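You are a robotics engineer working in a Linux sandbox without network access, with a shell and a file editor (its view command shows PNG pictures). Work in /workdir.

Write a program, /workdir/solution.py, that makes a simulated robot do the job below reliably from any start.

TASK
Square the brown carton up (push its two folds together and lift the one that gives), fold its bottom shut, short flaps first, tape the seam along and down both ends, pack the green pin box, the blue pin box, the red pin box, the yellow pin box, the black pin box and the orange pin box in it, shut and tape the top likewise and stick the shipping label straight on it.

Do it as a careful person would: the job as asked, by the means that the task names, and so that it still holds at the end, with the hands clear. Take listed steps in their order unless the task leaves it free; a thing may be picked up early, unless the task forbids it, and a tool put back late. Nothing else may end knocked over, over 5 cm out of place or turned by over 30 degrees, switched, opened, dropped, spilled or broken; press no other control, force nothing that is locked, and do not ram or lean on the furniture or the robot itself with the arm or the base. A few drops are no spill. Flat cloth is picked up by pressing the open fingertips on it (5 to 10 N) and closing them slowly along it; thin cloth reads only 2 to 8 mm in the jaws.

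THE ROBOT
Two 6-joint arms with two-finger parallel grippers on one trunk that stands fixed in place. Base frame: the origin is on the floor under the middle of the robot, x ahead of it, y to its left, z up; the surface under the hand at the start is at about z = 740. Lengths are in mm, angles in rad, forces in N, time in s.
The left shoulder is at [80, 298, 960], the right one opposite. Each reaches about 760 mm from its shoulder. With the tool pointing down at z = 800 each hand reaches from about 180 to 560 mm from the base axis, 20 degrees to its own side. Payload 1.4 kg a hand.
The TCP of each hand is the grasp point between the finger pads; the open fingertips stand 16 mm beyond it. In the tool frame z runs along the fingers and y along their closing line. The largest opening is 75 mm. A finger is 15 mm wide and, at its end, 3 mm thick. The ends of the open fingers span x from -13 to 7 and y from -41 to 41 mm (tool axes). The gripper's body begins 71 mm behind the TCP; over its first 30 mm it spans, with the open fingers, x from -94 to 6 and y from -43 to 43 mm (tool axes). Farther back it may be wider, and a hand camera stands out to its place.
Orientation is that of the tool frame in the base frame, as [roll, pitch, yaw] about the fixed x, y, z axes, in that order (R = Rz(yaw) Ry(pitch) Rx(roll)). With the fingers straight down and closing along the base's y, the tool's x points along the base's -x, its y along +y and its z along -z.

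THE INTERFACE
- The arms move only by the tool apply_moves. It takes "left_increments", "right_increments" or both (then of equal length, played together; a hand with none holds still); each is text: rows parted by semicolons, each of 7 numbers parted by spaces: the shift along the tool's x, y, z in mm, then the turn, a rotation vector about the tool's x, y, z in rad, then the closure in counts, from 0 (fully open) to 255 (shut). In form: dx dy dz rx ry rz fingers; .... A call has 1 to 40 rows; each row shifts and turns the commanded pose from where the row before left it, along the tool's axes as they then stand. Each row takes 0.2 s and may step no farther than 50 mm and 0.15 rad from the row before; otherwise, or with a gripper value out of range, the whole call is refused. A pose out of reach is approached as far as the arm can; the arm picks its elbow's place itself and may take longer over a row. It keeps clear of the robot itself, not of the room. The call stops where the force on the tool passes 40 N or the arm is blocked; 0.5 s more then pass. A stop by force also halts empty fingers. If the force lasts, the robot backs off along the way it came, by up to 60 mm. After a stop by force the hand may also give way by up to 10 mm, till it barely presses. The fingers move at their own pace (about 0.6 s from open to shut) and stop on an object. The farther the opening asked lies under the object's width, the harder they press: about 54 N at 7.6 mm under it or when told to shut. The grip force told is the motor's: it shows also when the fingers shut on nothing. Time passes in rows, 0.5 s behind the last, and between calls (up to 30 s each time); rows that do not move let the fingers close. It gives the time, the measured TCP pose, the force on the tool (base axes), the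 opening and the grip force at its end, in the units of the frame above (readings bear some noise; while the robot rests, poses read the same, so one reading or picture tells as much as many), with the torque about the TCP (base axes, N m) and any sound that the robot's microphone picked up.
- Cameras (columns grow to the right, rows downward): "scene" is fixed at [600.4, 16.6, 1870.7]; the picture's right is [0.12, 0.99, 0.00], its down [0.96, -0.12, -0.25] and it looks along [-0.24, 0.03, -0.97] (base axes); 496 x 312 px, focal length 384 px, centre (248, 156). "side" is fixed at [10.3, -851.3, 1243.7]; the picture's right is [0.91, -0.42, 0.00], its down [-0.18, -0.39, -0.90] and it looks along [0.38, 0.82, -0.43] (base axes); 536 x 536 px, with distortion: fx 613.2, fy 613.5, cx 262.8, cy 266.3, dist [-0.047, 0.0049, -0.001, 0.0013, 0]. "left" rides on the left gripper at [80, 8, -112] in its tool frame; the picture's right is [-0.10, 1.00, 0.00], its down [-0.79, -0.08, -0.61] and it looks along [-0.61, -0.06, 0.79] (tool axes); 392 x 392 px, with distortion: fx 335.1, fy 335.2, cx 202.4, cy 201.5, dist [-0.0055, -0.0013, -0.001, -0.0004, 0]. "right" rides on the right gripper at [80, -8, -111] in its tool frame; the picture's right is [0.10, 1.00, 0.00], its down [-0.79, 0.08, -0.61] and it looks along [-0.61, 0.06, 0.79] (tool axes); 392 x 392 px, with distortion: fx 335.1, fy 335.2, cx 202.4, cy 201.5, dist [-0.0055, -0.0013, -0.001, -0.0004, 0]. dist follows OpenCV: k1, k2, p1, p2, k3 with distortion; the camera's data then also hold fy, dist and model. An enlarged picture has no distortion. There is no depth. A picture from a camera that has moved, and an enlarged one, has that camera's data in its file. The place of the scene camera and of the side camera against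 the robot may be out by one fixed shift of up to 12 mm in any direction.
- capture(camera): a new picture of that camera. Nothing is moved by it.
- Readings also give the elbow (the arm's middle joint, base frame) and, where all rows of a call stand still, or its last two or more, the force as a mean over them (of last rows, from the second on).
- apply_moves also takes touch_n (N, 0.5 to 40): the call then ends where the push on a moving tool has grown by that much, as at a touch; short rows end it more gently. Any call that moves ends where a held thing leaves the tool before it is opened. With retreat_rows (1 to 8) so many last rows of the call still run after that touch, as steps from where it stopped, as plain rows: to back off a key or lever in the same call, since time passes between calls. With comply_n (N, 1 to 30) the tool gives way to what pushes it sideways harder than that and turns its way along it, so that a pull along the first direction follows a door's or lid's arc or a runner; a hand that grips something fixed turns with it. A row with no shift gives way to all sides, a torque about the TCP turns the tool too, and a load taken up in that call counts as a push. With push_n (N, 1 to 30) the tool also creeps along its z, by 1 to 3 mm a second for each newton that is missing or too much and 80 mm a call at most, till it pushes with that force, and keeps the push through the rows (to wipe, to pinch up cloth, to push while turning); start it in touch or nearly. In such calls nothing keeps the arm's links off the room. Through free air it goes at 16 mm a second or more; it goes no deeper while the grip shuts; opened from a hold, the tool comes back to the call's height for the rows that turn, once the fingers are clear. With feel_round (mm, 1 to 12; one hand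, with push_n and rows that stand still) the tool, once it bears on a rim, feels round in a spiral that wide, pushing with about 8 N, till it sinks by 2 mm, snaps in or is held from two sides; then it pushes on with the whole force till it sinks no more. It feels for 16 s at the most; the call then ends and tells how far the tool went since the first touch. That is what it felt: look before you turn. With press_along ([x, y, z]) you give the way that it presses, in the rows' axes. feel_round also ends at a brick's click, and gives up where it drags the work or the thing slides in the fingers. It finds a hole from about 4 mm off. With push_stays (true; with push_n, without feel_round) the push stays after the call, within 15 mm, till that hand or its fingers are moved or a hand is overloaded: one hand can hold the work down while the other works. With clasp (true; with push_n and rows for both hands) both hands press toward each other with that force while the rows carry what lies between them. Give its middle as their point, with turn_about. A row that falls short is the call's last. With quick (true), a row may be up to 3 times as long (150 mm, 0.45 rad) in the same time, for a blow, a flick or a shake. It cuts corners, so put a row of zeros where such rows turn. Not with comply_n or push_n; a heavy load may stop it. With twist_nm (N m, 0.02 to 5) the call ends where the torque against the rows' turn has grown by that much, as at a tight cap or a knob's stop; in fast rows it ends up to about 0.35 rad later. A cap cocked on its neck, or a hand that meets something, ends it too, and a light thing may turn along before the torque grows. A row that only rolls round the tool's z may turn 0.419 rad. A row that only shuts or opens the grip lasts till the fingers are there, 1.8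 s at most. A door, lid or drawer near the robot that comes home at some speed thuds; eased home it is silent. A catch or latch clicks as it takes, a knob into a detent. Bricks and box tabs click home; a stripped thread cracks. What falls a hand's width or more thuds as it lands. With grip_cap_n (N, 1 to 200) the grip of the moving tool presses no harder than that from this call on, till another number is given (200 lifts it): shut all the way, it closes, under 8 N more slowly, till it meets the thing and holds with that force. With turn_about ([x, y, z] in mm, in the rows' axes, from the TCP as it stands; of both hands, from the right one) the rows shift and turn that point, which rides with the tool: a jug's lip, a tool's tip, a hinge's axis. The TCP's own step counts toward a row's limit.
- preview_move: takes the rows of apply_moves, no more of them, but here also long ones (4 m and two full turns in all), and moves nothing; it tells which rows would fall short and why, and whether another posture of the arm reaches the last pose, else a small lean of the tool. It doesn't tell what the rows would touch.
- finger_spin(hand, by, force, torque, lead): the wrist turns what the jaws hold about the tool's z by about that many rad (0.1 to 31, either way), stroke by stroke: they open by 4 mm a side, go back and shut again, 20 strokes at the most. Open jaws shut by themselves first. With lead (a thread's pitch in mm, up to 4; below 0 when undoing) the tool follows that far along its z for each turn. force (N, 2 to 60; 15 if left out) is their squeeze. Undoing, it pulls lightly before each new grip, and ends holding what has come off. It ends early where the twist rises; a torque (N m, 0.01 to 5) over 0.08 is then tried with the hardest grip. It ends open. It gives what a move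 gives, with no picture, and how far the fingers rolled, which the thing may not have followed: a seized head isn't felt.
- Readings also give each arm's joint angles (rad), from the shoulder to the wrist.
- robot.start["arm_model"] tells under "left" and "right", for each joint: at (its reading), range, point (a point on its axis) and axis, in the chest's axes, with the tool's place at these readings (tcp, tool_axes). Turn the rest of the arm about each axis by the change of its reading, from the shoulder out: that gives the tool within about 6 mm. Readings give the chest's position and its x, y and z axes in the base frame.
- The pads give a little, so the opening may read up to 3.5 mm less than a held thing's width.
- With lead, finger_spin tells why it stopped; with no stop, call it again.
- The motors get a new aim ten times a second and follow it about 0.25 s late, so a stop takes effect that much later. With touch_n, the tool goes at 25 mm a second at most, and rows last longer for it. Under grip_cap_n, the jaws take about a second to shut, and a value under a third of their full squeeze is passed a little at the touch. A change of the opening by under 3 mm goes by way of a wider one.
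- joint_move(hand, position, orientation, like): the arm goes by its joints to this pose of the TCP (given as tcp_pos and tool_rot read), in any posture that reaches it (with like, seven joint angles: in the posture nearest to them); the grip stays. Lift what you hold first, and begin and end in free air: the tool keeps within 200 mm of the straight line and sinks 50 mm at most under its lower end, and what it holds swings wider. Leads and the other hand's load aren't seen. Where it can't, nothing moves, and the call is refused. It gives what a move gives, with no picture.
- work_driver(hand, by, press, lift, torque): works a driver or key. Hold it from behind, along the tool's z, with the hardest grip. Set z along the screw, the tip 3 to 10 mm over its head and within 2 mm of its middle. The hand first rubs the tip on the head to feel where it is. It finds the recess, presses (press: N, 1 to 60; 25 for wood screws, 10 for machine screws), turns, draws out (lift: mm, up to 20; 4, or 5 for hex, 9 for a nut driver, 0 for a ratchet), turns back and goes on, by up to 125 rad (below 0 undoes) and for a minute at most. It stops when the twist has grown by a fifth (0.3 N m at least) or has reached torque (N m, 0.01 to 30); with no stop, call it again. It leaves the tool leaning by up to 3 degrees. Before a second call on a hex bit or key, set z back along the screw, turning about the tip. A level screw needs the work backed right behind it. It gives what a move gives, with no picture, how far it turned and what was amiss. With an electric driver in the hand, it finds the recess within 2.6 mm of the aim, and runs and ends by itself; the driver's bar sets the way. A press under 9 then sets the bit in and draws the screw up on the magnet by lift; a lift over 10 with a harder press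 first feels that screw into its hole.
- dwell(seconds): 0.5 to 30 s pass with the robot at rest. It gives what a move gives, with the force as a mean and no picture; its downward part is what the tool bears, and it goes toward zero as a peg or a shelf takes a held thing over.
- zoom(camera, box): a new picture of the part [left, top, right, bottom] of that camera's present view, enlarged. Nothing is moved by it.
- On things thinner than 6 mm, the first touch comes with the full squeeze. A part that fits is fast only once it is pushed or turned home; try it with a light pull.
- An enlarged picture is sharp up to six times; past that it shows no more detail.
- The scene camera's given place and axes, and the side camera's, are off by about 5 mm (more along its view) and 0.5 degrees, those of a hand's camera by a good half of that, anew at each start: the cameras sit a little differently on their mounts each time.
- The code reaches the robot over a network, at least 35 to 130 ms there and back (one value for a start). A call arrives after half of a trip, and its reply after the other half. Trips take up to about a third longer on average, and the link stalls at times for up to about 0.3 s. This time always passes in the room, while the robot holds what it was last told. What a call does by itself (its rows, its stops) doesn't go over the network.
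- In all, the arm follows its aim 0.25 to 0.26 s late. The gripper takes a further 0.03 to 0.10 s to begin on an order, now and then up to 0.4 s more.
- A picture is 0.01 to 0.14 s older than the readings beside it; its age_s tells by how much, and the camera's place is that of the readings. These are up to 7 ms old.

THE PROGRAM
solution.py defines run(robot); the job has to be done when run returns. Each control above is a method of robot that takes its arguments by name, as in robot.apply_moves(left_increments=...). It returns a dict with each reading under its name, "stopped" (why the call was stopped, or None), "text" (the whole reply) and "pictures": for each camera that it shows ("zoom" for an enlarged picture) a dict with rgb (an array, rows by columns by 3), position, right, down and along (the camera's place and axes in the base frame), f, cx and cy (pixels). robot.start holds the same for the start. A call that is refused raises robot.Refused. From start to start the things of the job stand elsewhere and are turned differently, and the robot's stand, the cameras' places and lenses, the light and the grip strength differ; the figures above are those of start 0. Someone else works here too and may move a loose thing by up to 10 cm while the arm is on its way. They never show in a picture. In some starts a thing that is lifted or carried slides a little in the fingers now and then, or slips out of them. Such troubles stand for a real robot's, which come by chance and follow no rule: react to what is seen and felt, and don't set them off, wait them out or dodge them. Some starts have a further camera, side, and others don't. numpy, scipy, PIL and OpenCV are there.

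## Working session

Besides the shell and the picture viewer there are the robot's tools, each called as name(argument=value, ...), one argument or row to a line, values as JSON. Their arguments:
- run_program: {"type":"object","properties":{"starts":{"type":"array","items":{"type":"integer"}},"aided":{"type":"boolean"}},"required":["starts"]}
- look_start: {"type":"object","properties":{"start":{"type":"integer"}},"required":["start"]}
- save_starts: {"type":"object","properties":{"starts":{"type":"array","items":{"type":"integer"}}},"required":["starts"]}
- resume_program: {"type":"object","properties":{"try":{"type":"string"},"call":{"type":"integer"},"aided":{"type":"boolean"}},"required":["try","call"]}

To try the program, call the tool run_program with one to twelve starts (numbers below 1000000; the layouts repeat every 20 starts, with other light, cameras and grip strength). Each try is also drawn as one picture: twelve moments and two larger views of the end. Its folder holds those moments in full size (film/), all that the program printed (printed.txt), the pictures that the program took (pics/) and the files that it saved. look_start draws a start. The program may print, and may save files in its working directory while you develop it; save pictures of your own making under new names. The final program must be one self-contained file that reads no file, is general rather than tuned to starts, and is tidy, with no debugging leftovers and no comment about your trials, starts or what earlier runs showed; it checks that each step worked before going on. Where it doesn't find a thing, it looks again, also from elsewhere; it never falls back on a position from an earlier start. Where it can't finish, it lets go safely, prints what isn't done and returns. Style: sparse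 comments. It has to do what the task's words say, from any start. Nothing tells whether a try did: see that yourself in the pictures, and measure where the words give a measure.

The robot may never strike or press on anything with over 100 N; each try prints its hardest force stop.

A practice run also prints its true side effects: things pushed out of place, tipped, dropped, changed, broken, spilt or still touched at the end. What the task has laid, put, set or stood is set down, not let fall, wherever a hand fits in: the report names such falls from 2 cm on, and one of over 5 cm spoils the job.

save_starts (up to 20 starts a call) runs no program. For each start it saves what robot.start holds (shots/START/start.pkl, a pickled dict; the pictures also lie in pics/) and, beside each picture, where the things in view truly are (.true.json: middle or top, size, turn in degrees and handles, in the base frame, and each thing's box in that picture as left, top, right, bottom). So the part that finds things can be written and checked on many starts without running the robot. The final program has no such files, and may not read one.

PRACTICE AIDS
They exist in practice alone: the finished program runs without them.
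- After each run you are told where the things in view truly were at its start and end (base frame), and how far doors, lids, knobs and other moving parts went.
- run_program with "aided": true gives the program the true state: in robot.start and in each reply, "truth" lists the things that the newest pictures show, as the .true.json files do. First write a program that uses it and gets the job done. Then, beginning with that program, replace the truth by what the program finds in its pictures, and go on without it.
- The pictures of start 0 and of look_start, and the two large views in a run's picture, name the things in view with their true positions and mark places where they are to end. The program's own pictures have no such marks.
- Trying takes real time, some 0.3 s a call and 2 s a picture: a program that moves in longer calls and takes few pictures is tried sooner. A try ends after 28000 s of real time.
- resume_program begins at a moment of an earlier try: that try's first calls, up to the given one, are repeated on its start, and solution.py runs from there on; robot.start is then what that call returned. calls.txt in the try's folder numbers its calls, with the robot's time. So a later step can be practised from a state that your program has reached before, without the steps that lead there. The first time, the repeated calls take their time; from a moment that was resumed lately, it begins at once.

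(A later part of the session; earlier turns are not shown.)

run_program(
  starts=[0,1,9,10,16],
  aided=true,
)

```text
start 0: the program ran to its end; ended at 198 s after 121 calls; force stops 0; side effects: none; picture: runs/054_start0/film.png
truly, at the start (base frame, mm): brown carton middle [435.0, 86.0, 742.0], turned -84.0 degrees; pin box middle [315.0, 317.0, 755.0], turned -93.0 degrees; brown carton inside top [393.0, 82.0, 823.0], turned -84.0 degrees; pin box middle [355.0, 459.0, 755.0], turned -163.0 degrees; pin box middle [396.0, 262.0, 755.0], turned -49.0 degrees; pin box middle [507.0, 438.0, 755.0], turned -114.0 degrees; pin box middle [525.0, 305.0, 755.0], turned -119.0 degrees; pin box middle [601.0, 437.0, 755.0], turned -71.0 degrees; shipping label middle [326.0, -472.0, 815.0], turned -85.0 degrees; brown carton front bottom flap middle [347.0, 78.0, 742.0], turned to 0.0 degrees (shut 90.0, open 0.0); brown carton left bottom flap middle [347.0, 108.0, 748.0], turned to 0.0 degrees (shut 90.0, open 0.0); brown carton back bottom flap middle [362.0, -81.0, 751.0], turned to 0.0 degrees (shut 90.0, open 0.0); brown carton right bottom flap middle [369.0, -111.0, 745.0], turned to -0.0 degrees (shut 90.0, open 0.0); brown carton left wall middle [432.0, 116.0, 748.0], turned to 2.0 degrees (shut 90.0, open 0.0); brown carton back wall middle [451.0, -73.0, 751.0], turned to 178.0 degrees (shut 90.0, open 0.0); brown carton right wall middle [454.0, -103.0, 745.0], turned to 2.0 degrees (shut 90.0, open 0.0)
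truly, at the end (base frame, mm): brown carton middle [333.0, -5.0, 742.0], turned -67.0 degrees; pin box middle [315.0, 317.0, 755.0], turned -93.0 degrees; brown carton inside top [294.0, -21.0, 823.0], turned -67.0 degrees; pin box middle [355.0, 459.0, 755.0], turned -163.0 degrees; pin box middle [408.0, 235.0, 755.0], turned -51.0 degrees; pin box middle [507.0, 438.0, 755.0], turned -114.0 degrees; pin box middle [525.0, 305.0, 755.0], turned -119.0 degrees; pin box middle [601.0, 437.0, 755.0], turned -71.0 degrees; shipping label middle [326.0, -472.0, 815.0], turned -85.0 degrees; brown carton left top flap middle [378.0, 105.0, 819.0], turned to 0.6 degrees (shut 90.0, open 0.0); brown carton left wall middle [300.0, 72.0, 819.0], turned to 69.1 degrees (shut 90.0, open 0.0); brown carton right bottom flap middle [310.0, -166.0, 818.0], turned to 1.0 degrees (shut 90.0, open 0.0); brown carton right wall middle [388.0, -133.0, 818.0], turned to 69.1 degrees (shut 90.0, open 0.0); brown carton back wall middle [355.0, -57.0, 895.0], turned to 110.9 degrees (shut 90.0, open 0.0); brown carton back bottom flap middle [274.0, -92.0, 895.0], turned to 0.0 degrees (shut 90.0, open 0.0); brown carton right top flap middle [466.0, -100.0, 818.0], turned to 0.0 degrees (shut 90.0, open 0.0)
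truly, parts that move: brown carton front bottom flap turns from 90 (shut) to 0 (open) degrees: 0 at the start, 0 to 0.5 on the way, 0.5 at the end; brown carton left bottom flap turns from 90 (shut) to 0 (open) degrees: 0 at the start, 0 to 0 on the way, 0 at the end; brown carton back bottom flap turns from 90 (shut) to 0 (open) degrees: 0 at the start, 0 to 0 on the way, 0 at the end; brown carton right bottom flap turns from 90 (shut) to 0 (open) degrees: -0 at the start, -0 to 1 on the way, 1 at the end; brown carton left wall turns from 90 (shut) to 0 (open) degrees: 2 at the start, 2 to 101.6 on the way, 69.1 at the end; brown carton back wall turns from 90 (shut) to 0 (open) degrees: 178 at the start, 45 to 178 on the way, 110.9 at the end; brown carton right wall turns from 90 (shut) to 0 (open) degrees: 2 at the start, 2 to 135 on the way, 69.1 at the end; brown carton left top flap turns from 90 (shut) to 0 (open) degrees: 0 at the start, -1.3 to 0.6 on the way, 0.6 at the end

start 1: the program ran to its end; ended at 181 s after 112 calls; force stops 0; side effects: none; picture: runs/054_start1/film.png
truly, at the start (base frame, mm): brown carton middle [378.0, 80.0, 742.0], turned -90.0 degrees; pin box middle [650.0, 338.0, 755.0], turned -124.0 degrees; brown carton inside top [336.0, 80.0, 823.0], turned -90.0 degrees; pin box middle [545.0, 404.0, 755.0], turned 3.0 degrees; pin box middle [390.0, 318.0, 755.0], turned 109.0 degrees; pin box middle [310.0, 333.0, 755.0], turned -103.0 degrees; pin box middle [513.0, 264.0, 755.0], turned -161.0 degrees; pin box middle [433.0, 435.0, 755.0], turned -45.0 degrees; shipping label middle [405.0, -471.0, 815.0], turned -82.0 degrees; brown carton back bottom flap middle [289.0, -80.0, 751.0],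 turned to 0.0 degrees (shut 90.0, open 0.0); brown carton right bottom flap middle [293.0, -110.0, 745.0], turned to -0.0 degrees (shut 90.0, open 0.0); brown carton front bottom flap middle [289.0, 80.0, 742.0], turned to 0.0 degrees (shut 90.0, open 0.0); brown carton back wall middle [378.0, -80.0, 751.0], turned to 178.0 degrees (shut 90.0, open 0.0); brown carton left bottom flap middle [293.0, 110.0, 748.0], turned to 0.0 degrees (shut 90.0, open 0.0); brown carton right wall middle [378.0, -111.0, 745.0], turned to 2.0 degrees (shut 90.0, open 0.0); brown carton left wall middle [378.0, 110.0, 748.0], turned to 2.0 degrees (shut 90.0, open 0.0)
truly, at the end (base frame, mm): brown carton middle [358.0, -38.0, 742.0], turned -86.0 degrees; pin box middle [650.0, 338.0, 755.0], turned -124.0 degrees; brown carton inside top [316.0, -41.0, 823.0], turned -86.0 degrees; pin box middle [545.0, 404.0, 755.0], turned 3.0 degrees; pin box middle [349.0, 229.0, 755.0], turned 121.0 degrees; pin box middle [310.0, 333.0, 755.0], turned -103.0 degrees; pin box middle [516.0, 274.0, 755.0], turned -168.0 degrees; pin box middle [433.0, 435.0, 755.0], turned -45.0 degrees; shipping label middle [405.0, -471.0, 815.0], turned -82.0 degrees; brown carton left wall middle [350.0, 64.0, 823.0], turned to 83.2 degrees (shut 90.0, open 0.0); brown carton right wall middle [367.0, -159.0, 823.0], turned to 83.2 degrees (shut 90.0, open 0.0); brown carton left bottom flap middle [266.0, 58.0, 823.0], turned to 0.2 degrees (shut 90.0, open 0.0); brown carton right top flap middle [452.0, -152.0, 823.0], turned to -0.0 degrees (shut 90.0, open 0.0); brown carton right bottom flap middle [282.0, -165.0, 823.0], turned to -0.0 degrees (shut 90.0, open 0.0); brown carton left top flap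 middle [435.0, 70.0, 823.0], turned to 0.8 degrees (shut 90.0, open 0.0); brown carton back wall middle [360.0, -57.0, 904.0], turned to 96.8 degrees (shut 90.0, open 0.0)
truly, parts that move: brown carton back bottom flap turns from 90 (shut) to 0 (open) degrees: 0 at the start, 0 to 0 on the way, 0 at the end; brown carton right bottom flap turns from 90 (shut) to 0 (open) degrees: -0 at the start, -0 to -0 on the way, -0 at the end; brown carton front bottom flap turns from 90 (shut) to 0 (open) degrees: 0 at the start, 0 to 0 on the way, 0 at the end; brown carton back wall turns from 90 (shut) to 0 (open) degrees: 178 at the start, 45 to 178 on the way, 96.8 at the end; brown carton left bottom flap turns from 90 (shut) to 0 (open) degrees: 0 at the start, 0 to 0.2 on the way, 0.2 at the end; brown carton right wall turns from 90 (shut) to 0 (open) degrees: 2 at the start, 2 to 135 on the way, 83.2 at the end; brown carton left wall turns from 90 (shut) to 0 (open) degrees: 2 at the start, 2 to 101.4 on the way, 83.2 at the end; brown carton left top flap turns from 90 (shut) to 0 (open) degrees: 0 at the start, 0 to 1.3 on the way, 0.8 at the end

start 9: the program ran to its end; ended at 221 s after 123 calls; force stops 0; side effects: pk carton back is still touched; picture: runs/054_start9/film.png
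truly, at the start (base frame, mm): brown carton middle [302.0, 130.0, 742.0], turned -90.0 degrees; pin box middle [315.0, 465.0, 755.0], turned -4.0 degrees; brown carton inside top [260.0, 130.0, 823.0], turned -90.0 degrees; pin box middle [385.0, 287.0, 755.0], turned 0.0 degrees; pin box middle [436.0, 457.0, 755.0], turned 110.0 degrees; pin box middle [298.0, 385.0, 755.0], turned 14.0 degrees; pin box middle [250.0, 300.0, 755.0], turned -20.0 degrees; pin box middle [521.0, 387.0, 755.0], turned -75.0 degrees; shipping label middle [246.0, -429.0, 815.0], turned -80.0 degrees; brown carton back wall middle [301.0, -30.0, 751.0], turned to 178.0 degrees (shut 90.0, open 0.0); brown carton back bottom flap middle [212.0, -29.0, 751.0], turned to 0.0 degrees (shut 90.0, open 0.0); brown carton front bottom flap middle [213.0, 131.0, 742.0], turned to 0.0 degrees (shut 90.0, open 0.0); brown carton left wall middle [302.0, 160.0, 748.0], turned to 2.0 degrees (shut 90.0, open 0.0); brown carton left bottom flap middle [217.0, 161.0, 748.0], turned to 0.0 degrees (shut 90.0, open 0.0); brown carton back top flap middle [390.0, -30.0, 751.0], turned to 0.0 degrees (shut 90.0, open 0.0); brown carton front top flap middle [391.0, 130.0, 742.0], turned to 0.0 degrees (shut 90.0, open 0.0)
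truly, at the end (base frame, mm): brown carton middle [302.0, -70.0, 742.0], turned -82.0 degrees; pin box middle [315.0, 465.0, 755.0], turned -4.0 degrees; brown carton inside top [260.0, -75.0, 823.0], turned -82.0 degrees; pin box middle [385.0, 287.0, 755.0], turned 0.0 degrees; pin box middle [436.0, 457.0, 755.0], turned 110.0 degrees; pin box middle [298.0, 385.0, 755.0], turned 14.0 degrees; pin box middle [248.0, 298.0, 755.0], turned -23.0 degrees; pin box middle [521.0, 387.0, 755.0], turned -75.0 degrees; shipping label middle [246.0, -429.0, 815.0], turned -80.0 degrees; brown carton right wall middle [317.0, -186.0, 823.0], turned to 85.9 degrees (shut 90.0, open 0.0); brown carton right top flap middle [401.0, -174.0, 823.0], turned to 0.9 degrees (shut 90.0, open 0.0); brown carton left top flap middle [372.0, 47.0, 824.0], turned to 0.0 degrees (shut 90.0, open 0.0); brown carton left wall middle [288.0, 36.0, 824.0], turned to 85.9 degrees (shut 90.0, open 0.0); brown carton right bottom flap middle [233.0, -197.0, 823.0], turned to 0.3 degrees (shut 90.0, open 0.0); brown carton back wall middle [303.0, -81.0, 905.0], turned to 94.1 degrees (shut 90.0, open 0.0); brown carton back top flap middle [391.0, -69.0, 905.0], turned to 0.0 degrees (shut 90.0, open 0.0)
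truly, parts that move: brown carton back wall turns from 90 (shut) to 0 (open) degrees: 178 at the start, 45 to 178 on the way, 94.1 at the end; brown carton back bottom flap turns from 90 (shut) to 0 (open) degrees: 0 at the start, 0 to 0 on the way, 0 at the end; brown carton front bottom flap turns from 90 (shut) to 0 (open) degrees: 0 at the start, 0 to 0.6 on the way, 0.6 at the end; brown carton left wall turns from 90 (shut) to 0 (open) degrees: 2 at the start, 2 to 135 on the way, 85.9 at the end; brown carton left bottom flap turns from 90 (shut) to 0 (open) degrees: 0 at the start, 0 to 0.1 on the way, 0.1 at the end; brown carton back top flap turns from 90 (shut) to 0 (open) degrees: 0 at the start, 0 to 0 on the way, 0 at the end; brown carton front top flap turns from 90 (shut) to 0 (open) degrees: 0 at the start, 0 to 0 on the way, 0 at the end; brown carton left top flap turns from 90 (shut) to 0 (open) degrees: 0 at the start, 0 to 0 on the way, 0 at the end

start 10: the program ran to its end; ended at 243 s after 155 calls; force stops 0; side effects: none; picture: runs/054_start10/film.png
truly, at the start (base frame, mm): pin box middle [309.0, 196.0, 755.0], turned -140.0 degrees; brown carton inside top [215.0, -90.0, 823.0], turned -91.0 degrees; pin box middle [227.0, 318.0, 755.0], turned -71.0 degrees; pin box middle [266.0, 92.0, 755.0], turned 180.0 degrees; pin box middle [320.0, 297.0, 755.0], turned -46.0 degrees; pin box middle [427.0, 37.0, 755.0], turned 91.0 degrees; pin box middle [519.0, 273.0, 755.0], turned 84.0 degrees; shipping label middle [354.0, -628.0, 815.0], turned -90.0 degrees; brown carton left wall middle [257.0, -60.0, 748.0], turned to 2.0 degrees (shut 90.0, open 0.0); brown carton left bottom flap middle [172.0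, -59.0, 748.0], turned to 0.0 degrees (shut 90.0, open 0.0); brown carton left top flap middle [342.0, -62.0, 748.0], turned to 0.0 degrees (shut 90.0, open 0.0); brown carton front top flap middle [346.0, -92.0, 742.0], turned to 0.0 degrees (shut 90.0, open 0.0); brown carton back wall middle [254.0, -250.0, 751.0], turned to 178.0 degrees (shut 90.0, open 0.0); brown carton back bottom flap middle [165.0, -249.0, 751.0], turned to 0.0 degrees (shut 90.0, open 0.0); brown carton back top flap middle [343.0, -252.0, 751.0], turned to 0.0 degrees (shut 90.0, open 0.0); brown carton right wall middle [254.0, -281.0, 745.0], turned to 2.0 degrees (shut 90.0, open 0.0)
truly, at the end (base frame, mm): brown carton middle [303.0, 73.0, 742.0], turned -85.0 degrees; pin box middle [327.0, 211.0, 755.0], turned -173.0 degrees; brown carton inside top [261.0, 69.0, 823.0], turned -85.0 degrees; pin box middle [227.0, 318.0, 755.0], turned -71.0 degrees; pin box middle [419.0, 350.0, 755.0], turned -173.0 degrees; pin box middle [320.0, 297.0, 755.0], turned -46.0 degrees; pin box middle [443.0, 210.0, 755.0], turned 166.0 degrees; pin box middle [519.0, 273.0, 755.0], turned 84.0 degrees; shipping label middle [354.0, -628.0, 815.0], turned -90.0 degrees; brown carton left wall middle [298.0, 130.0, 804.0], turned to 48.0 degrees (shut 90.0, open 0.0); brown carton left top flap middle [382.0, 137.0, 804.0], turned to 0.7 degrees (shut 90.0, open 0.0); brown carton right wall middle [316.0, -92.0, 802.0], turned to 48.0 degrees (shut 90.0, open 0.0); brown carton left bottom flap middle [213.0, 123.0, 804.0], turned to 0.0 degrees (shut 90.0, open 0.0); brown carton back wall middle [312.0, -34.0, 865.0], turned to 132.0 degrees (shut 90.0, open 0.0); brown carton right top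 flap middle [401.0, -84.0, 802.0], turned to 0.0 degrees (shut 90.0, open 0.0); brown carton right bottom flap middle [232.0, -99.0, 802.0], turned to -0.0 degrees (shut 90.0, open 0.0)
truly, parts that move: brown carton left wall turns from 90 (shut) to 0 (open) degrees: 2 at the start, 2 to 100 on the way, 48 at the end; brown carton left bottom flap turns from 90 (shut) to 0 (open) degrees: 0 at the start, 0 to 0 on the way, 0 at the end; brown carton left top flap turns from 90 (shut) to 0 (open) degrees: 0 at the start, 0 to 0.7 on the way, 0.7 at the end; brown carton front top flap turns from 90 (shut) to 0 (open) degrees: 0 at the start, 0 to 0.1 on the way, 0.1 at the end; brown carton back wall turns from 90 (shut) to 0 (open) degrees: 178 at the start, 45 to 178 on the way, 132 at the end; brown carton back bottom flap turns from 90 (shut) to 0 (open) degrees: 0 at the start, 0 to 0 on the way, 0 at the end; brown carton back top flap turns from 90 (shut) to 0 (open) degrees: 0 at the start, 0 to 0 on the way, 0 at the end; brown carton right wall turns from 90 (shut) to 0 (open) degrees: 2 at the start, 2 to 135 on the way, 48 at the end

start 16: the program ran to its end; ended at 238 s after 142 calls; force stops 1, the hardest at 40 N; side effects: none; picture: runs/054_start16/film.png
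truly, at the start (base frame, mm): brown carton middle [439.0, 57.0, 742.0], turned -100.0 degrees; pin box middle [323.0, 270.0, 755.0], turned 157.0 degrees; brown carton inside top [397.0, 65.0, 823.0], turned -100.0 degrees; pin box middle [353.0, 371.0, 755.0], turned 4.0 degrees; pin box middle [494.0, 281.0, 755.0], turned -87.0 degrees; pin box middle [464.0, 395.0, 755.0], turned -75.0 degrees; pin box middle [580.0, 313.0, 755.0], turned -66.0 degrees; pin box middle [566.0, 419.0, 755.0], turned 67.0 degrees; shipping label middle [511.0, -459.0, 815.0], turned -119.0 degrees; brown carton back bottom flap middle [324.0, -85.0, 751.0], turned to 0.0 degrees (shut 90.0, open 0.0); brown carton front bottom flap middle [351.0, 73.0, 742.0], turned to 0.0 degrees (shut 90.0, open 0.0); brown carton left bottom flap middle [360.0, 102.0, 748.0], turned to 0.0 degrees (shut 90.0, open 0.0); brown carton back wall middle [412.0, -100.0, 751.0], turned to 178.0 degrees (shut 90.0, open 0.0); brown carton left wall middle [444.0, 87.0, 748.0], turned to 2.0 degrees (shut 90.0, open 0.0); brown carton back top flap middle [499.0, -115.0, 751.0], turned to 0.0 degrees (shut 90.0, open 0.0); brown carton front top flap middle [526.0, 42.0, 742.0], turned to 0.0 degrees (shut 90.0, open 0.0)
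truly, at the end (base frame, mm): brown carton middle [266.0, -47.0, 869.0], turned -97.0 degrees; pin box middle [323.0, 270.0, 755.0], turned 157.0 degrees; brown carton inside top [348.0, -57.0, 911.0], turned -97.0 degrees; pin box middle [353.0, 371.0, 755.0], turned 4.0 degrees; pin box middle [494.0, 281.0, 755.0], turned -87.0 degrees; pin box middle [464.0, 395.0, 755.0], turned -75.0 degrees; pin box middle [580.0, 313.0, 755.0], turned -66.0 degrees; pin box middle [566.0, 419.0, 755.0], turned 67.0 degrees; brown carton left wall middle [362.0, 64.0, 869.0], turned to 97.2 degrees (shut 90.0, open 0.0); brown carton right wall middle [335.0, -158.0, 869.0], turned to 97.2 degrees (shut 90.0, open 0.0); brown carton left bottom flap middle [362.0, 64.0, 954.0], turned to 0.0 degrees (shut 90.0, open 0.0); brown carton right bottom flap middle [335.0, -158.0, 954.0], turned to 0.1 degrees (shut 90.0, open 0.0); brown carton left top flap middle [362.0, 62.0, 784.0], turned to 3.7 degrees (shut 90.0, open 0.0); brown carton right top flap middle [335.0, -157.0, 784.0], turned to 1.0 degrees (shut 90.0, open 0.0); brown carton back wall middle [430.0, -47.0, 869.0], turned to 82.8 degrees (shut 90.0, open 0.0); brown carton back bottom flap middle [430.0, -47.0, 958.0], turned to 0.0 degrees (shut 90.0, open 0.0)
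truly, parts that move: brown carton back bottom flap turns from 90 (shut) to 0 (open) degrees: 0 at the start, 0 to 0 on the way, 0 at the end; brown carton front bottom flap turns from 90 (shut) to 0 (open) degrees: 0 at the start, 0 to 1.2 on the way, 1 at the end; brown carton left bottom flap turns from 90 (shut) to 0 (open) degrees: 0 at the start, 0 to 0 on the way, 0 at the end; brown carton back wall turns from 90 (shut) to 0 (open) degrees: 178 at the start, 45 to 178 on the way, 82.8 at the end; brown carton left wall turns from 90 (shut) to 0 (open) degrees: 2 at the start, 2 to 135 on the way, 97.2 at the end; brown carton back top flap turns from 90 (shut) to 0 (open) degrees: 0 at the start, -1.1 to 1.2 on the way, 0.8 at the end; brown carton front top flap turns from 90 (shut) to 0 (open) degrees: 0 at the start, -0.6 to 0.2 on the way, 0 at the end; brown carton left top flap turns from 90 (shut) to 0 (open) degrees: 0 at the start, 0 to 8.5 on the way, 3.7 at the end
```

```bash
cd /workdir; cat solution.py | head -60; wc -l src/*; ls runs | tail -20
```

```text
exec(open('/workdir/dev.py').read())
def turn(j):
    j.focus=(vec(340,0,860),270)
    j.turn_over(vec(0, -14, 82), 180, 126, braced=True)
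def run(robot):
    stages(robot,Labelling,['calibrate','park_gun','clear_work_spot','square',turn],pics=('way','clasped','carried'))
   182 src/a_kin.py
   363 src/b_motion.py
   182 src/c_vision.py
   196 src/d_find.py
   131 src/e_sight.py
   165 src/f_gun.py
   561 src/g_carton.py
   161 src/h_tape.py
   161 src/i_pack.py
   131 src/j_label.py
    22 src/z_run.py
  2255 total
052_start6
052_start7
052_start9
053_start0
053_start1
053_start10
053_start12
053_start15
053_start16
053_start17
053_start18
053_start2
053_start4
053_start7
053_start9
054_start0
054_start1
054_start10
054_start16
054_start9
```

```bash
cd /workdir; cat src/g_carton.py
```

```text
# Heights over the table: the long flaps' hinge when the carton stands on its open flaps, and when upright.
HINGE_INVERTED, HINGE_UPRIGHT = 177.0, 99.0


def rim_edges(z):
    return oblong(-82, 82, -112, 112, z)


def tube_edges(angle):
    """The opened carton on its long wall, the short walls at this angle."""
    v, z = -160 * math.cos(rad(angle)), 160 * math.sin(rad(angle)) + 8
    return (oblong(-128, 128, v - 111, v + 111, z) + [(u, u, v - 110, v + 110, z) for u in (-48, 48)]
            + [(-128, 128, 112, 112, 5)] * (angle < 70))


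def ajar_edges(hinge):
    """The long flaps lean in by any angle."""
    return rim_edges(hinge) + [(u, u, -110, 110, hinge + 80 * math.cos(a), name) for a in rad(np.arange(0, 60, 3))
                               for name, u in (("far", 82 - 80 * math.sin(a)), ("near", 80 * math.sin(a) - 82))]


SQUARED = tube_edges(80)
INVERTED_OPEN, INVERTED_SHUT = rim_edges(256), rim_edges(HINGE_INVERTED + 3)
CREASED = ([(u, u, -110, 110, 256) for u in (-82, 82)] + [(-80, 80, v, v, 176) for v in (-112, 112)]
           + [(-78, 78, s * v, s * v, z, name) for s, name in ((1, "left"), (-1, "right"))
              for v, z in ((41, 216), (34, 196), (31, 180), (32, 165), (35, 151))])
ON_ITS_SIDE = oblong(-118, 61, -112, 112, 165) + [(-38, -38, -110, 110, 165)]
UPRIGHT_OPEN, UPRIGHT_SHUT = rim_edges(179), rim_edges(HINGE_UPRIGHT + 3)


class Carton(Gun):
    """self.carton lies on the table under the carton's middle, y along its length."""

    def set_carton(self, C, edges):
        e = np.array([edge[:5] for edge in edges])
        self.carton = C
        self.blocks["carton"] = [block(C, e[:, 0].min(), e[:, 1].max(), e[:, 2].min(), e[:, 3].max(), 0, e[:, 4].max())]

    def locate(self, *shapes, busy=None, least=0.27):
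        """Finds the carton from the edges of its top, first near where it should be; returns the shape that fits best."""
        self.set_carton(self.carton, shapes[0])
        self.park(*(arm for arm in (self.L, self.R) if arm is not busy))
        middle = at(self.carton, 150 * Z)
        for reach, turn, eye in ((36, 9, None), (120, 36, None), (120, 36, self.R), (120, 36, self.L))[:2 if busy else 4]:
            view = self.view_from(eye, middle, 330) if eye else self.scene_view(middle, 220 + reach)
            rough = [fit_edges([view], e, self.carton, reach, spread_of(turn, 1.5), 2 + reach / 120)[1] for e in shapes]
            fits = [fit_edges([view], e, C, 5, spread_of(1.5, 0.5), 1.0) for e, C in zip(shapes, rough)]
            k = int(np.argmax([score for score, _ in fits]))
            self.note("locate", k, [f[0] for f in fits], fits[k][1], view, shapes[k])
            if fits[k][0] > least:
                self.set_carton(fits[k][1], shapes[k])
                if eye:
                    self.park(eye)
                return shapes[k]
        raise Failed("the carton was not found as it should stand")

    def look_for_flat(self, reach):
        self.park(self.L, self.R)
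        score, self.carton = find_flat([self.scene_view(at(self.carton, [0, -80, 0]), 270 + reach / 2)], self.carton, reach)
        self.note("flat", score, self.carton)
        self.blocks["carton"] = flat_blocks(self.carton)

    def slide_flat(self):
        """Draws the flat carton, with two fingertips pressed on it, to where both folds are free."""
        for slack in (6, 12, 20):
            self.look_for_flat(110)
            here, there = self.carton, self.squaring_spot(slack)
            if there is here:
                return

            def pressing(option, F, z=9.0):
                return F @ tip([option[1], -80, z], option[2] * X - Z, -X)

            option, _ = best_of(itertools.product((self.R, self.L), (0, 35), (0.2, 0.5, 0.8)), lambda o, floor: self.ease(
                o[0], [pressing(o, F, z) for F in (here, there) for z in (35, 70)], ("arm",), floor))
            arm = option[0]
            arm.fingers = 0
            self.travel({arm: pressing(option, here, 70)})
            self.move({arm: pressing(option, here, 25)})
            self.settle(arm)
            arm.push(-6 * Z)
            self.move({arm: pressing(option, here)}, step=6, rest=1)
            arm.push(3 * unit(there[:3, 3] - here[:3, 3] + 1e-3 * X) - 6 * Z)
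            self.move({arm: pressing(option, there)}, step=6, turn=0.03, rest=2)
            arm.push()
            self.move({arm: [pressing(option, there, z) for z in (9, 70)]}, step=20)
            self.carton = there
        self.look_for_flat(60)

    def square(self):
        angles = (80, 62, 54, 46, 38, 30, 22)
        tubes = [tube_edges(a) for a in angles]
        self.angle = 0

        def step(attempt):
            if self.angle:
                self.angle = angles[tubes.index(self.locate(*tubes, least=0.18))]
                self.to_left_fold()
            else:
                self.slide_flat()
                self.open_flat(*((38, 27), (44, 29), (33, 29), (38, 31))[attempt % 4])
            self.break_in()
            self.locate(SQUARED, least=0.22)

        self.persist(step, 7)

    def to_left_fold(self):
        L = self.L
        L.fingers = 255
        self.travel({L: self.at_left_fold(135, 70)})
        self.move({L: self.at_left_fold(126, 18)})
        self.settle(L)
        self.move({L: [self.at_left_fold(v, self.low) for v in (124, 114)]}, step=5)

    def at_left_fold(self, v, z, tilt=38):
        return self.carton @ tip([20, v, z], vec(0.1, -math.tan(rad(tilt)), -1), -X)

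    def open_flat(self, tilt, force):
        """Pushes the folds together and lifts the right one; the left hand stays at its fold."""
        L, R, F = self.L, self.R, self.carton
        v = F[:3, 1]

        def left(y, z):
            return self.at_left_fold(y, z, tilt)

        def right(y, z):
            return F @ tip([15, y, z], vec(0.3, -0.05, -1), -X)

        def arc(angle):
            a = rad(angle)
            return right(-110 - 162 * math.cos(a) - 3 * math.sin(a), max(160 * math.sin(a) - 8, 0))

        def squeeze(f, angle=0.0):
            a = rad(0.42 * angle)
            L.push(-v * f * math.cos(a))
            R.push(f * (v * math.cos(a) - Z * math.sin(a)), vec(0, 0, 10))

        L.fingers = R.fingers = 255
        self.travel({L: left(126, 70), R: right(-286, 70)})
        self.move({L: left(126, 18), R: right(-286, 18)})
        self.settle(L, R)
        self.move({L: left(126, -3), R: right(-286, -3)}, step=5, rest=2)
        self.low, lift = L.where(F)[2] - 3, R.where(F)[2] + 3
        self.move({L: [left(y, self.low + up) for y, up in ((126, 9), (116, 5.5), (104, 4.5))],
                   R: [right(y, lift + up) for y, up in ((-286, 2), (-276, 0), (-264, 0))]}, step=5, rest=1)
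        ends = L.where(F)[1], R.where(F)[1]
        self.note("met", L.where(F), R.where(F), L.force, R.force)
        need(abs(ends[0] - ends[1] - 381) < 8, "the fingers are not at the carton's folds")
        F = self.carton = shifted(F, (np.mean(ends) + 81) * v)
        for f in (6, 12, 17):
            squeeze(f)
            self.move({L: left(112, self.low), R: right(-272, lift)}, step=3, rest=1)
            span = np.linalg.norm(L.where(F) - R.where(F))
            need(span > 368, "a finger slipped over the carton's fold")
        self.note("squeezed", self.low, lift, L.where(F), R.where(F), L.force, R.force)
        squeeze(force)
        self.move({L: L.aim, R: [right(-271, lift + 16), right(-270, lift + 30), right(-263, lift + 55)]}, step=3.5)
        self.note("lifted", span - np.linalg.norm(L.where(F) - R.where(F)), L.where(F), R.where(F), L.force, R.force)
        if not self.gave_way(span):
            L.push()
            R.push()
            self.move({L: left(114, self.low), R: right(-274, lift + 8)}, step=8)
            self.move({L: left(128, 8), R: right(-288, lift + 8)})
            raise Failed("the flat carton did not open")
        self.angle = 28
        for angle, f in ((27, 15), (33, 10), (45, 5), (60, 4), (75, 4), (95, 4)):
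            squeeze(f, angle)
            self.move({L: L.aim, R: arc(angle)}, step=9)
        self.note("upright", L.where(F), R.where(F))
        shift = L.where(F)[1] - 110
        L.push()
        R.push()
        self.move({L: left(113 + shift, self.low), R: [arc(a) for a in range(90, 19, -10)]}, step=15)
        self.move({R: shifted(R.aim, 25 * (Z - v))})
        self.set_carton(shifted(F, (shift - 2) * v), tube_edges(30))

    def gave_way(self, span):
        return span - np.linalg.norm(self.L.where(self.carton) - self.R.where(self.carton)) > 4.5

    def break_in(self):
        """Takes the raised fold between the right fingers and bends the creases well past square."""
        L, R, F = self.L, self.R, self.carton
        v, corner, inner = F[:3, 1], vec(0, -22, 2), vec(0, 22, 14)

        def arc(angle, tilt, up=0.0, out=0.0):
            a = rad(angle)
            place = [15, -111 - 160 * math.cos(a) - 3 * math.sin(a) - out, 160 * math.sin(a) + 6 + up]
            return F @ pose(axes(vec(0.2, math.tan(rad(tilt)), -1), -X), place) @ pose(None, -corner)

        R.fingers = counts(44)
        self.travel({R: arc(self.angle, 30, 45, 25)})
        self.settle(R, tolerance=3, tries=1)
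        self.move({R: arc(self.angle, 30, -12, 16)}, step=15)
        for angle, up in zip(np.linspace(self.angle, 80, 5), (-12, -7, -3, 0, 0)):
            a, f = rad(0.42 * angle), np.interp(angle, [30, 80], [6, 2])
            L.push(-v * f * math.cos(a))
            R.push(f * (v * math.cos(a) - Z * math.sin(a)), corner)
            self.move({L: self.at_left_fold(112, self.low), R: arc(angle, 30, up)}, step=8)
        L.push()
        R.push(v - 8 * Z, inner)
        self.move({L: self.at_left_fold(114, self.low), R: arc(86, 22)}, step=4, rest=2)
        self.note("top", L.where(F), R.where(F, corner), R.force)
        self.move({L: [self.at_left_fold(130, 20), self.at_left_fold(175, 90), self.at_left_fold(300, 190, 20)]}, step=25)
        for angle, down in ((100, 8), (115, 6), (130, 3), (140, 1)):
            R.push(v * (angle < 120) - down * Z, inner)
            self.move({R: [arc(angle - less, 22) for less in (10, 5, 0)]}, step=11, rest=2 * (angle == 140))
            self.note("past", angle, R.where(F, corner) - at(inv(F) @ R.aim, corner), R.force)
        bottomed = R.where(F, corner)[2] - at(inv(F) @ R.aim, corner)[2] > 4
        R.push()
        self.move({R: [arc(a, 26, 4) for a in range(140, 69, -10)]}, step=15, rest=1)
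        self.move({R: shifted(R.aim, 50 * Z - 40 * v)})
        self.carton = shifted(F, 12 * v)
        need(bottomed, "the carton's fold slipped from the fingers")

    def carry(self, path, rigid, braced=False):
        """Clasps the end walls between the fingertips, at the first frame of a path, and follows the path.

        Unless rigid, the hands may roll on their tips on the way. Braced, the open fingers keep the walls upright."""
        arms, shares = (self.L, self.R), np.linspace(0, 1, len(path))

        def hand(arm, option, M, out=0.0, up=0.0):
            lean, pitch, roll = rad(option)
            R = ry(-pitch) @ axes(arm.side * Y * math.cos(lean) - Z * math.sin(lean), -X) @ rz(roll)
            return shifted(M @ tip([0, -arm.side * (113 + 2 * braced + out), 0], R[:, 2], R[:, 0]), up * Z)

        def choose(arm, ends, frames, near):
            def worth(option, floor):
                poses = [hand(arm, option, M, *away) for M in ends for away in ((22,), (36, 30))]
                cost = abs(np.subtract(option, near)) @ [0.005, 0.003 * (braced or not rigid), 0.005 * (not braced)]
                ease = self.ease(arm, poses + [hand(arm, option, M) for M in frames], ("arm", "carton"), floor + cost)
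                if braced:
                    ease = min(ease, outside(placed(hand(arm, option, path[0]), HAND), self.blocks["carton"]) / 15)
                return ease - cost

            leans, rolls = ((35, 27, 45, 55, 20), (0,)) if rigid else ((68, 60, 50), (0, -25, 25))
            pitches, rolls = (range(35, 91, 5), (90, -90)) if braced else (range(-20, 91, 5), rolls)
            option, ease = best_of(itertools.product(leans, pitches, rolls), worth)
            self.note("clasp", option, ease)
            return np.array(option)

        self.L.fingers = self.R.fingers = 0 if braced else 255
        if rigid:
            first = last = {arm: choose(arm, [path[0], path[-1]], path, (35, 70, 0)) for arm in arms}
        else:
            first = {arm: choose(arm, path[:1], path[:1], (60, 35, 0)) for arm in arms}
            last = {arm: choose(arm, path[-1:], path[-1:], first[arm]) for arm in arms}

        def hands(k, *away):
            return {arm: hand(arm, first[arm] + shares[k] * (last[arm] - first[arm]), path[k], *away) for arm in arms}

        def press(k, f):
            for arm in arms:
                arm.push(path[k][:3, 1] * arm.side * f + 0.6 * Z * (rigid and f > 0))

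        self.travel(hands(0, 36, 30))
        self.move(hands(0, 22))
        self.settle(*arms)
        press(0, 6)
        self.move(hands(0), step=5, rest=2)
        self.note("clasped", *(arm.where(path[0]) for arm in arms))
        if not self.clasping(path[0]):
            press(0, 0)
            self.move(hands(0, 22), step=7)
            raise Failed("the hands did not meet the carton's ends")
        for k in range(1, len(path)):
            press(k, 6)
            self.move(hands(k), step=14, turn=0.09, rest=2 * (k == len(path) - 1))
            self.note("way", k, *(arm.where(path[k]) for arm in arms), *(path[k][:3, :3].T @ arm.force for arm in arms),
                      *(deg(path[k][:3, :3].T @ rotvec(arm.now[:3, :3] @ arm.aim[:3, :3].T)) for arm in arms))
        self.note("carried", *(arm.where(path[-1]) for arm in arms))
        press(-1, 0)
        self.move(hands(-1, 22), step=7)
        self.move(hands(-1, 36, 30))

    def clasping(self, M):
        left, right = self.L.where(M)[1], self.R.where(M)[1]
        return abs(left - right - 227) < 13 and abs(left + right) < 24

    def slide_to(self, goal, height):
        self.carry([blend(self.carton, goal, s) @ pose(None, [-15, 0, height]) for s in np.linspace(0, 1, 5)], False)
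        self.carton = goal

    def turn_over(self, held_at, clear, rests_at, braced=False):
        """A quarter turn about the length; the end that faced the robot comes on top. Heights are of the clasp."""
        start, spot = self.carton @ pose(None, held_at), self.middle_spot
        up = level(min(spot[0, 3], 340), spot[1, 3], TABLE + clear)
        end = shifted(spot, rests_at * Z) @ pose(ry(math.pi / 2))
        path = [start, shifted(start, 30 * Z), up] + [up @ pose(ry(rad(a))) for a in (30, 60, 90)]
        self.carry(path + [shifted(end, 18 * Z), end], True, braced)
        self.carton = spot

    def draw_to(self, goal, shape):
        """Slides the open carton over the table by one of its long flaps."""
        def step(attempt):
            self.locate(shape)
            for k in range(3):
                far, turn = gap_between(self.carton, goal)
                if far < 7 + 3 * k and turn < rad(3 + k):
                    return
                self.draw(goal, shape[0][4])
                self.locate(shape)

        self.persist(step)

    def draw(self, goal, rim):
        L = self.L
        path = [blend(self.carton, goal, s) for s in np.linspace(0, 1, 5)]

        def pinching(option, C, up=0.0):
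            u, v, lean = option
            return C @ tip([u, v, rim - 22 + up], rx(-rad(lean)) @ -Z, Y)

        def worth(option, floor):
            poses = [pinching(option, C, up) for C, up in [(path[0], 42), (path[-1], 60)] + [(C, 0) for C in path]]
            cost = option[1] / 400 + 0.4 * (option[0] < 0) + 0.1 * (option[2] > 40)
            return self.ease(L, poses, ("arm", "carton"), floor + cost) - cost

        option, ease = best_of(itertools.product((81.5, -81.5), (0, 40, 80), (35, 20, 50)), worth)
        self.note("clasp", option, ease)
        L.fingers = counts(40)
        self.travel({L: pinching(option, path[0], 42)})
        self.settle(L)
        self.move({L: pinching(option, path[0])}, step=15)
        self.grip(L, 0)
        self.note("drawing", L.gap)
        need(self.holds(L, 3, 2), "the fingers missed the flap")
        self.move({L: [pinching(option, C) for C in path]}, step=14, turn=0.07, rest=2)
        self.settle(L, tries=2)
        self.grip(L, 40)
        self.move({L: pinching(option, goal, 60)})
        self.carton = goal

    def stand_inverted(self):
        def step(attempt):
            if not attempt or self.locate(SQUARED, INVERTED_OPEN) is SQUARED:
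                self.turn_over(vec(0, -14, 82), 180, 126, braced=True)
                self.locate(INVERTED_OPEN)

        self.persist(step)

    def stand_upright(self):
        """From where it stands on its open flaps, by two quarter turns."""
        def to_middle(_):
            self.locate(INVERTED_SHUT)
            self.slide_to(self.middle_spot, 150)

        def first_turn(attempt):
            if self.locate(INVERTED_SHUT, *[ON_ITS_SIDE][:attempt]) is INVERTED_SHUT:
                self.turn_over(118 * Z, 170, 81)
                self.locate(ON_ITS_SIDE)

        def second_turn(attempt):
            if not attempt or self.locate(ON_ITS_SIDE, UPRIGHT_OPEN) is ON_ITS_SIDE:
                self.turn_over(vec(-12, 0, 83), 145, 71)
                self.locate(UPRIGHT_OPEN)

        for step in (to_middle, first_turn, second_turn):
            self.persist(step)

    def fold_bottom_shorts(self):
        def step(attempt):
            if attempt:
                self.locate(INVERTED_OPEN, CREASED)
            self.crease_shorts()
            need(self.locate(CREASED, INVERTED_OPEN) is CREASED, "the short flaps do not stay down")

        self.persist(step)

    def crease_shorts(self):
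        """Folds both short flaps right in and pinches their creases, so that they stay down."""
        arms = self.L, self.R
        M = shifted(self.carton, (HINGE_INVERTED - 4) * Z)

        def hand(arm, pitch, y, z, opening=75):
            """y and z: the inner fingertip."""
            return M @ tip([0.9 * pitch - 40, -arm.side * (y + opening / 2), z], ry(-rad(pitch)) @ -Z, -X)

        pitches = {arm: best_of((8, 14, 20), lambda p, _: self.ease(
            arm, [hand(arm, p, y, z) for y, z in ((145, 62), (46, 35), (46, -25))], ("arm", "carton")))[0] for arm in arms}

        def hands(*places):
            return {arm: [hand(arm, pitches[arm], *p) for p in places] for arm in arms}

        self.L.fingers = self.R.fingers = 0
        self.travel({arm: p[0] for arm, p in hands((145, 62)).items()})
        self.settle(*arms)
        self.move(hands((122, 62)), step=12)
        for a, b in ((0, 40), (40, 80)):
            for arm in arms:
                arm.push(M[:3, :3] @ rx(-arm.side * rad(b - 20)) @ (3 * arm.side * Y))
            self.move(hands(*[(110 + 7 * math.cos(t) - 62 * math.sin(t), 62 * math.cos(t) + 3 * math.sin(t))
                              for t in rad(np.linspace(a, b, 4))]), step=8)
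            self.note("shorts", b)
        for arm in arms:
            arm.push(-3 * Z)
        self.move(hands((46, 3), (48, -25), (58, -26)), step=10, rest=2)
        self.grip(arms, 8)
        self.hold(*arms)
        self.note("creased", self.L.gap, self.R.gap)
        self.grip(arms, 75)
        for arm in arms:
            arm.push()
        self.move(hands((48, -25), (46, 30), (145, 45)))

    def on_far_flap(self, hinge, angle, lean, opening, radius, out, v, along=None):
        """The left hand, its outer finger on the far long flap; lean is the hand's own angle about the hinge."""
        flap, hand = ry(-rad(angle)), ry(-rad(lean))
        place = vec(80, v, hinge) + flap @ vec(3 + out, 0, radius) - opening / 2 * hand[:, 0]
        return self.carton @ tip(place, -hand[:, 2] - (along or np.interp(v, [40, 85], [0.7, 0.45])) * Y, Y)

    def near_flap_hand(self, hinge, v):
        """Gives poses of the right hand on the near long flap, leaning so that it clears that flap and the robot."""
        R = self.R

        def hand(option, angle, radius, out=0.0, back=100):
            lean, along, roll = option
            place = vec(-80, v - back, hinge) + ry(rad(angle)) @ vec(-6 - out, 0, radius)
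            way = vec(math.tan(rad(lean - angle / 9)), along, -1)
            return self.carton @ tip(place, way, -X) @ pose(rz(rad(roll)))

        def worth(option, floor):
            cost = abs(np.subtract(option, (55, 0.7, 0))) @ [0.004, 0.2, 0.002]
            poses = [hand(option, *p) for p in (
                (0, -8, 20, 45), (0, -15, 0, 45), (0, 20, 10, 70), (0, 66, 10, 95), (45, 63), (90, 60))]
            ease = self.ease(R, poses, ("arm", "carton"), floor + cost)
            if ease > floor + cost:
                flap = [block(self.carton, -83, -80, -110, 110, hinge, hinge + 80)]
                balls = R.balls(R.ik(poses[1]))
                ease = min(ease, 0.5 + outside(balls[15:22], flap) / 10, between(balls, self.L.balls()) / 30)
            return ease - cost

        option, ease = best_of(itertools.product((55, 47, 40, 33), (0.7, 0.35, 1.1, 1.6), (0, -45, 45, -90, 90)), worth)
        self.note("clasp", option, ease)
        return lambda *place: hand(option, *place)

    def fold_far_flap(self, hinge, v, along):
        """Bends the far long flap in a pinch, which pushes the carton nowhere."""
        L = self.L
        L.fingers = counts(40)
        self.travel({L: self.on_far_flap(hinge, 0, 0, 3, 105, 0, v, along)})
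        self.settle(L)
        self.move({L: self.on_far_flap(hinge, 0, 0, 3, 60, 0, v, along)}, step=15)
        self.grip(L, 0)
        self.note("pinch", L.gap)
        need(self.holds(L, 3, 2), "the fingers missed the far flap")
        L.push(-5 * Z)
        self.move({L: [self.on_far_flap(hinge, a, a, 3, 60, 0, v, along) for a in (10, 20, 30, 40, 58)]}, turn=0.09, rest=2)
        self.bent = 1
        self.note("far55")

    def shut_bottom(self):
        self.fold_far_flap(HINGE_INVERTED, 40, 0.7)
        self.shut_longs(HINGE_INVERTED, 40)

    def shut_top(self):
        """The right fingers hold both short flaps down until the far long flap lies over them."""
        L, R, C = self.L, self.R, self.carton

        def on_short(arm, angle, radius, out=0.0, y=None):
            place = vec(-32 * arm.side, -110 * arm.side, HINGE_UPRIGHT - 4) + rx(-arm.side * rad(angle)) @ vec(
                0, -arm.side * (6 + out), radius)
            if arm is L:
                return C @ tip(place, vec(0, -1.2, -1), Y)
            return C @ tip([place[0], place[1] if y is None else y, place[2] - 3 * (angle >= 90)], vec(0.42, 0, -1), -X)

        def arcs(*angles, out=0.0):
            return {L: [on_short(L, a * 1.1, 58 - a / 12, out) for a in angles], R: [on_short(R, a, 68, out) for a in angles]}

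        L.fingers = R.fingers = 255
        self.travel({arm: p[0] for arm, p in arcs(0, out=28).items()})
        self.settle(L, R)
        self.move(arcs(0, out=4), step=12)
        for a, b in ((0, 45), (45, 90)):
            for arm in (L, R):
                arm.push(C[:3, :3] @ rx(-arm.side * rad(b - 20)) @ (3 * arm.side * Y))
            self.move(arcs(*np.linspace(a, b, 4)), step=8)
        self.note("shorts", L.where(C), R.where(C))
        for opening in (25, 50, 75):
            R.fingers = counts(opening)
            R.push(-3 * Z)
            self.move({R: on_short(R, 90, 68, 0, -42 + 0.56 * opening)}, step=7)
        self.settle(R, tolerance=3, tries=1)
        self.note("across", L.where(C), R.where(C))
        R.push(-6 * Z)
        L.push()
        self.move({L: [on_short(L, 90, 50, 12), shifted(on_short(L, 90, 30, 60), 30 * C[:3, 1])], R: R.aim})
        self.note("held", R.where(C))
        self.fold_far_flap(HINGE_UPRIGHT, 85, 1.1)
        R.push()
        self.move({R: [shifted(R.aim, C[:3, :3] @ vec(*d)) for d in ((-10, 0, 22), (-22, -50, 70), (-40, -90, 100))]})
        self.shut_longs(HINGE_UPRIGHT, 85)

    def shut_longs(self, hinge, v):
        """The far flap is bent already; the left hand ends holding both long flaps down."""
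        L, R, C = self.L, self.R, self.carton[:3, :3]

        def far(angle, lean, opening, radius=60, out=0.0):
            return self.on_far_flap(hinge, angle, lean, opening, radius, out, v,
                                    np.interp(lean, [10, 58], [0.45, 1.1]) if v > 60 else 0.7)

        pinched = L.fingers == 255 and L.loads
        if not pinched:
            L.fingers = 255
            self.travel({L: far(15, 10, 0, 66, 20)})
        near, R.fingers = self.near_flap_hand(hinge, v), 255
        self.travel({R: near(0, -8, 20, 45)})
        self.move({R: near(0, -15, -1, 45)}, step=8, rest=2)
        L.push(C @ vec(-2.5, 0, -7) * (1 if pinched else 0.5))
        R.push(C @ vec(2.5, 0, 0))
        if pinched:
            L.fingers = counts(36)
            self.move({L: [far(60, 52, 18), far(63, 40, 36), far(70, 25, 36)], R: R.aim}, turn=0.12, step=10, rest=1)
            L.fingers = counts(58)
        else:
            self.move({L: [far(a, 10, 0, 64, 3) for a in (15, 35, 55, 70)], R: R.aim}, step=10, rest=1)
        opening = 58 if pinched else 0
        L.push(-9 * Z)
        R.push()
        self.move({L: [far(80, 10, opening), far(90, -5, opening)], R: R.aim}, turn=0.12, step=10, rest=1)
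        self.note("far80", L.where(self.carton))
        need(self.lies_at(L, hinge + 8, 13), "the far flap did not go down")
        L.fingers = 255
        L.push(-15 * Z)
        self.move({L: [far(90, -10, opening / 2, 56, 3), far(90, -15, 0, 54, 3)], R: R.aim}, turn=0.12, step=10, rest=3)
        self.note("far90", L.where(self.carton))
        need(self.lies_at(L, hinge + 4), "the far flap does not lie flat")
        self.move({R: [near(0, 20, 10, 70), near(0, 66, 10, 95)]})
        for a, b, f in ((0, 30, 4), (30, 60, 5), (60, 90, 9)):
            force = ry(rad(b)) @ X * f
            R.push(C @ force)
            L.push(C @ vec(-0.7 * force[0], 0, -15))
            self.move({R: [near(t, 66 - t / 15) for t in np.linspace(a, b, 4)], L: L.aim}, step=8, rest=2)
        self.note("near90", L.where(self.carton), R.where(self.carton))
        need(self.lies_at(R, hinge + 2, 10), "the near flap does not lie flat")
        self.bent = 2
        L.fingers = counts(50)
        self.move({L: [far(90, lean, opening, 54, 3) for lean, opening in ((-14, 25), (-8, 50), (0, 50))]}, step=8, rest=2)
        R.push()
        self.move({R: shifted(R.aim, C @ vec(-70, -15, 35))})

    def press_longs(self, hinge):
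        """Presses long flaps down that have been shut before."""
        L = self.L
        L.fingers = 0
        self.travel({L: self.on_far_flap(hinge, 90, 0, 75, 42.5, 75, 50)})
        self.settle(L)
        for f in (0, 6, 12, 17):
            L.push(-f * Z)
            self.move({L: self.on_far_flap(hinge, 90, 0, 75, 42.5, 0, 50)}, step=8, rest=1)
        self.note("pressed down", L.where(self.carton))
        need(self.lies_at(L, hinge + 4), "the long flaps do not lie flat")

    def check_shut(self, hinge):
        self.note("shut", self.L.where(self.carton))
        need(self.lies_at(self.L, hinge + 4), "the long flaps do not lie flat")
        self.locate(rim_edges(hinge + 3) + [(0, 0, -110, 110, hinge + 3)], busy=self.L, least=0.2)

    def lies_at(self, arm, height, tolerance=8.0):
        return abs(arm.where(self.carton)[2] - height) < tolerance
```

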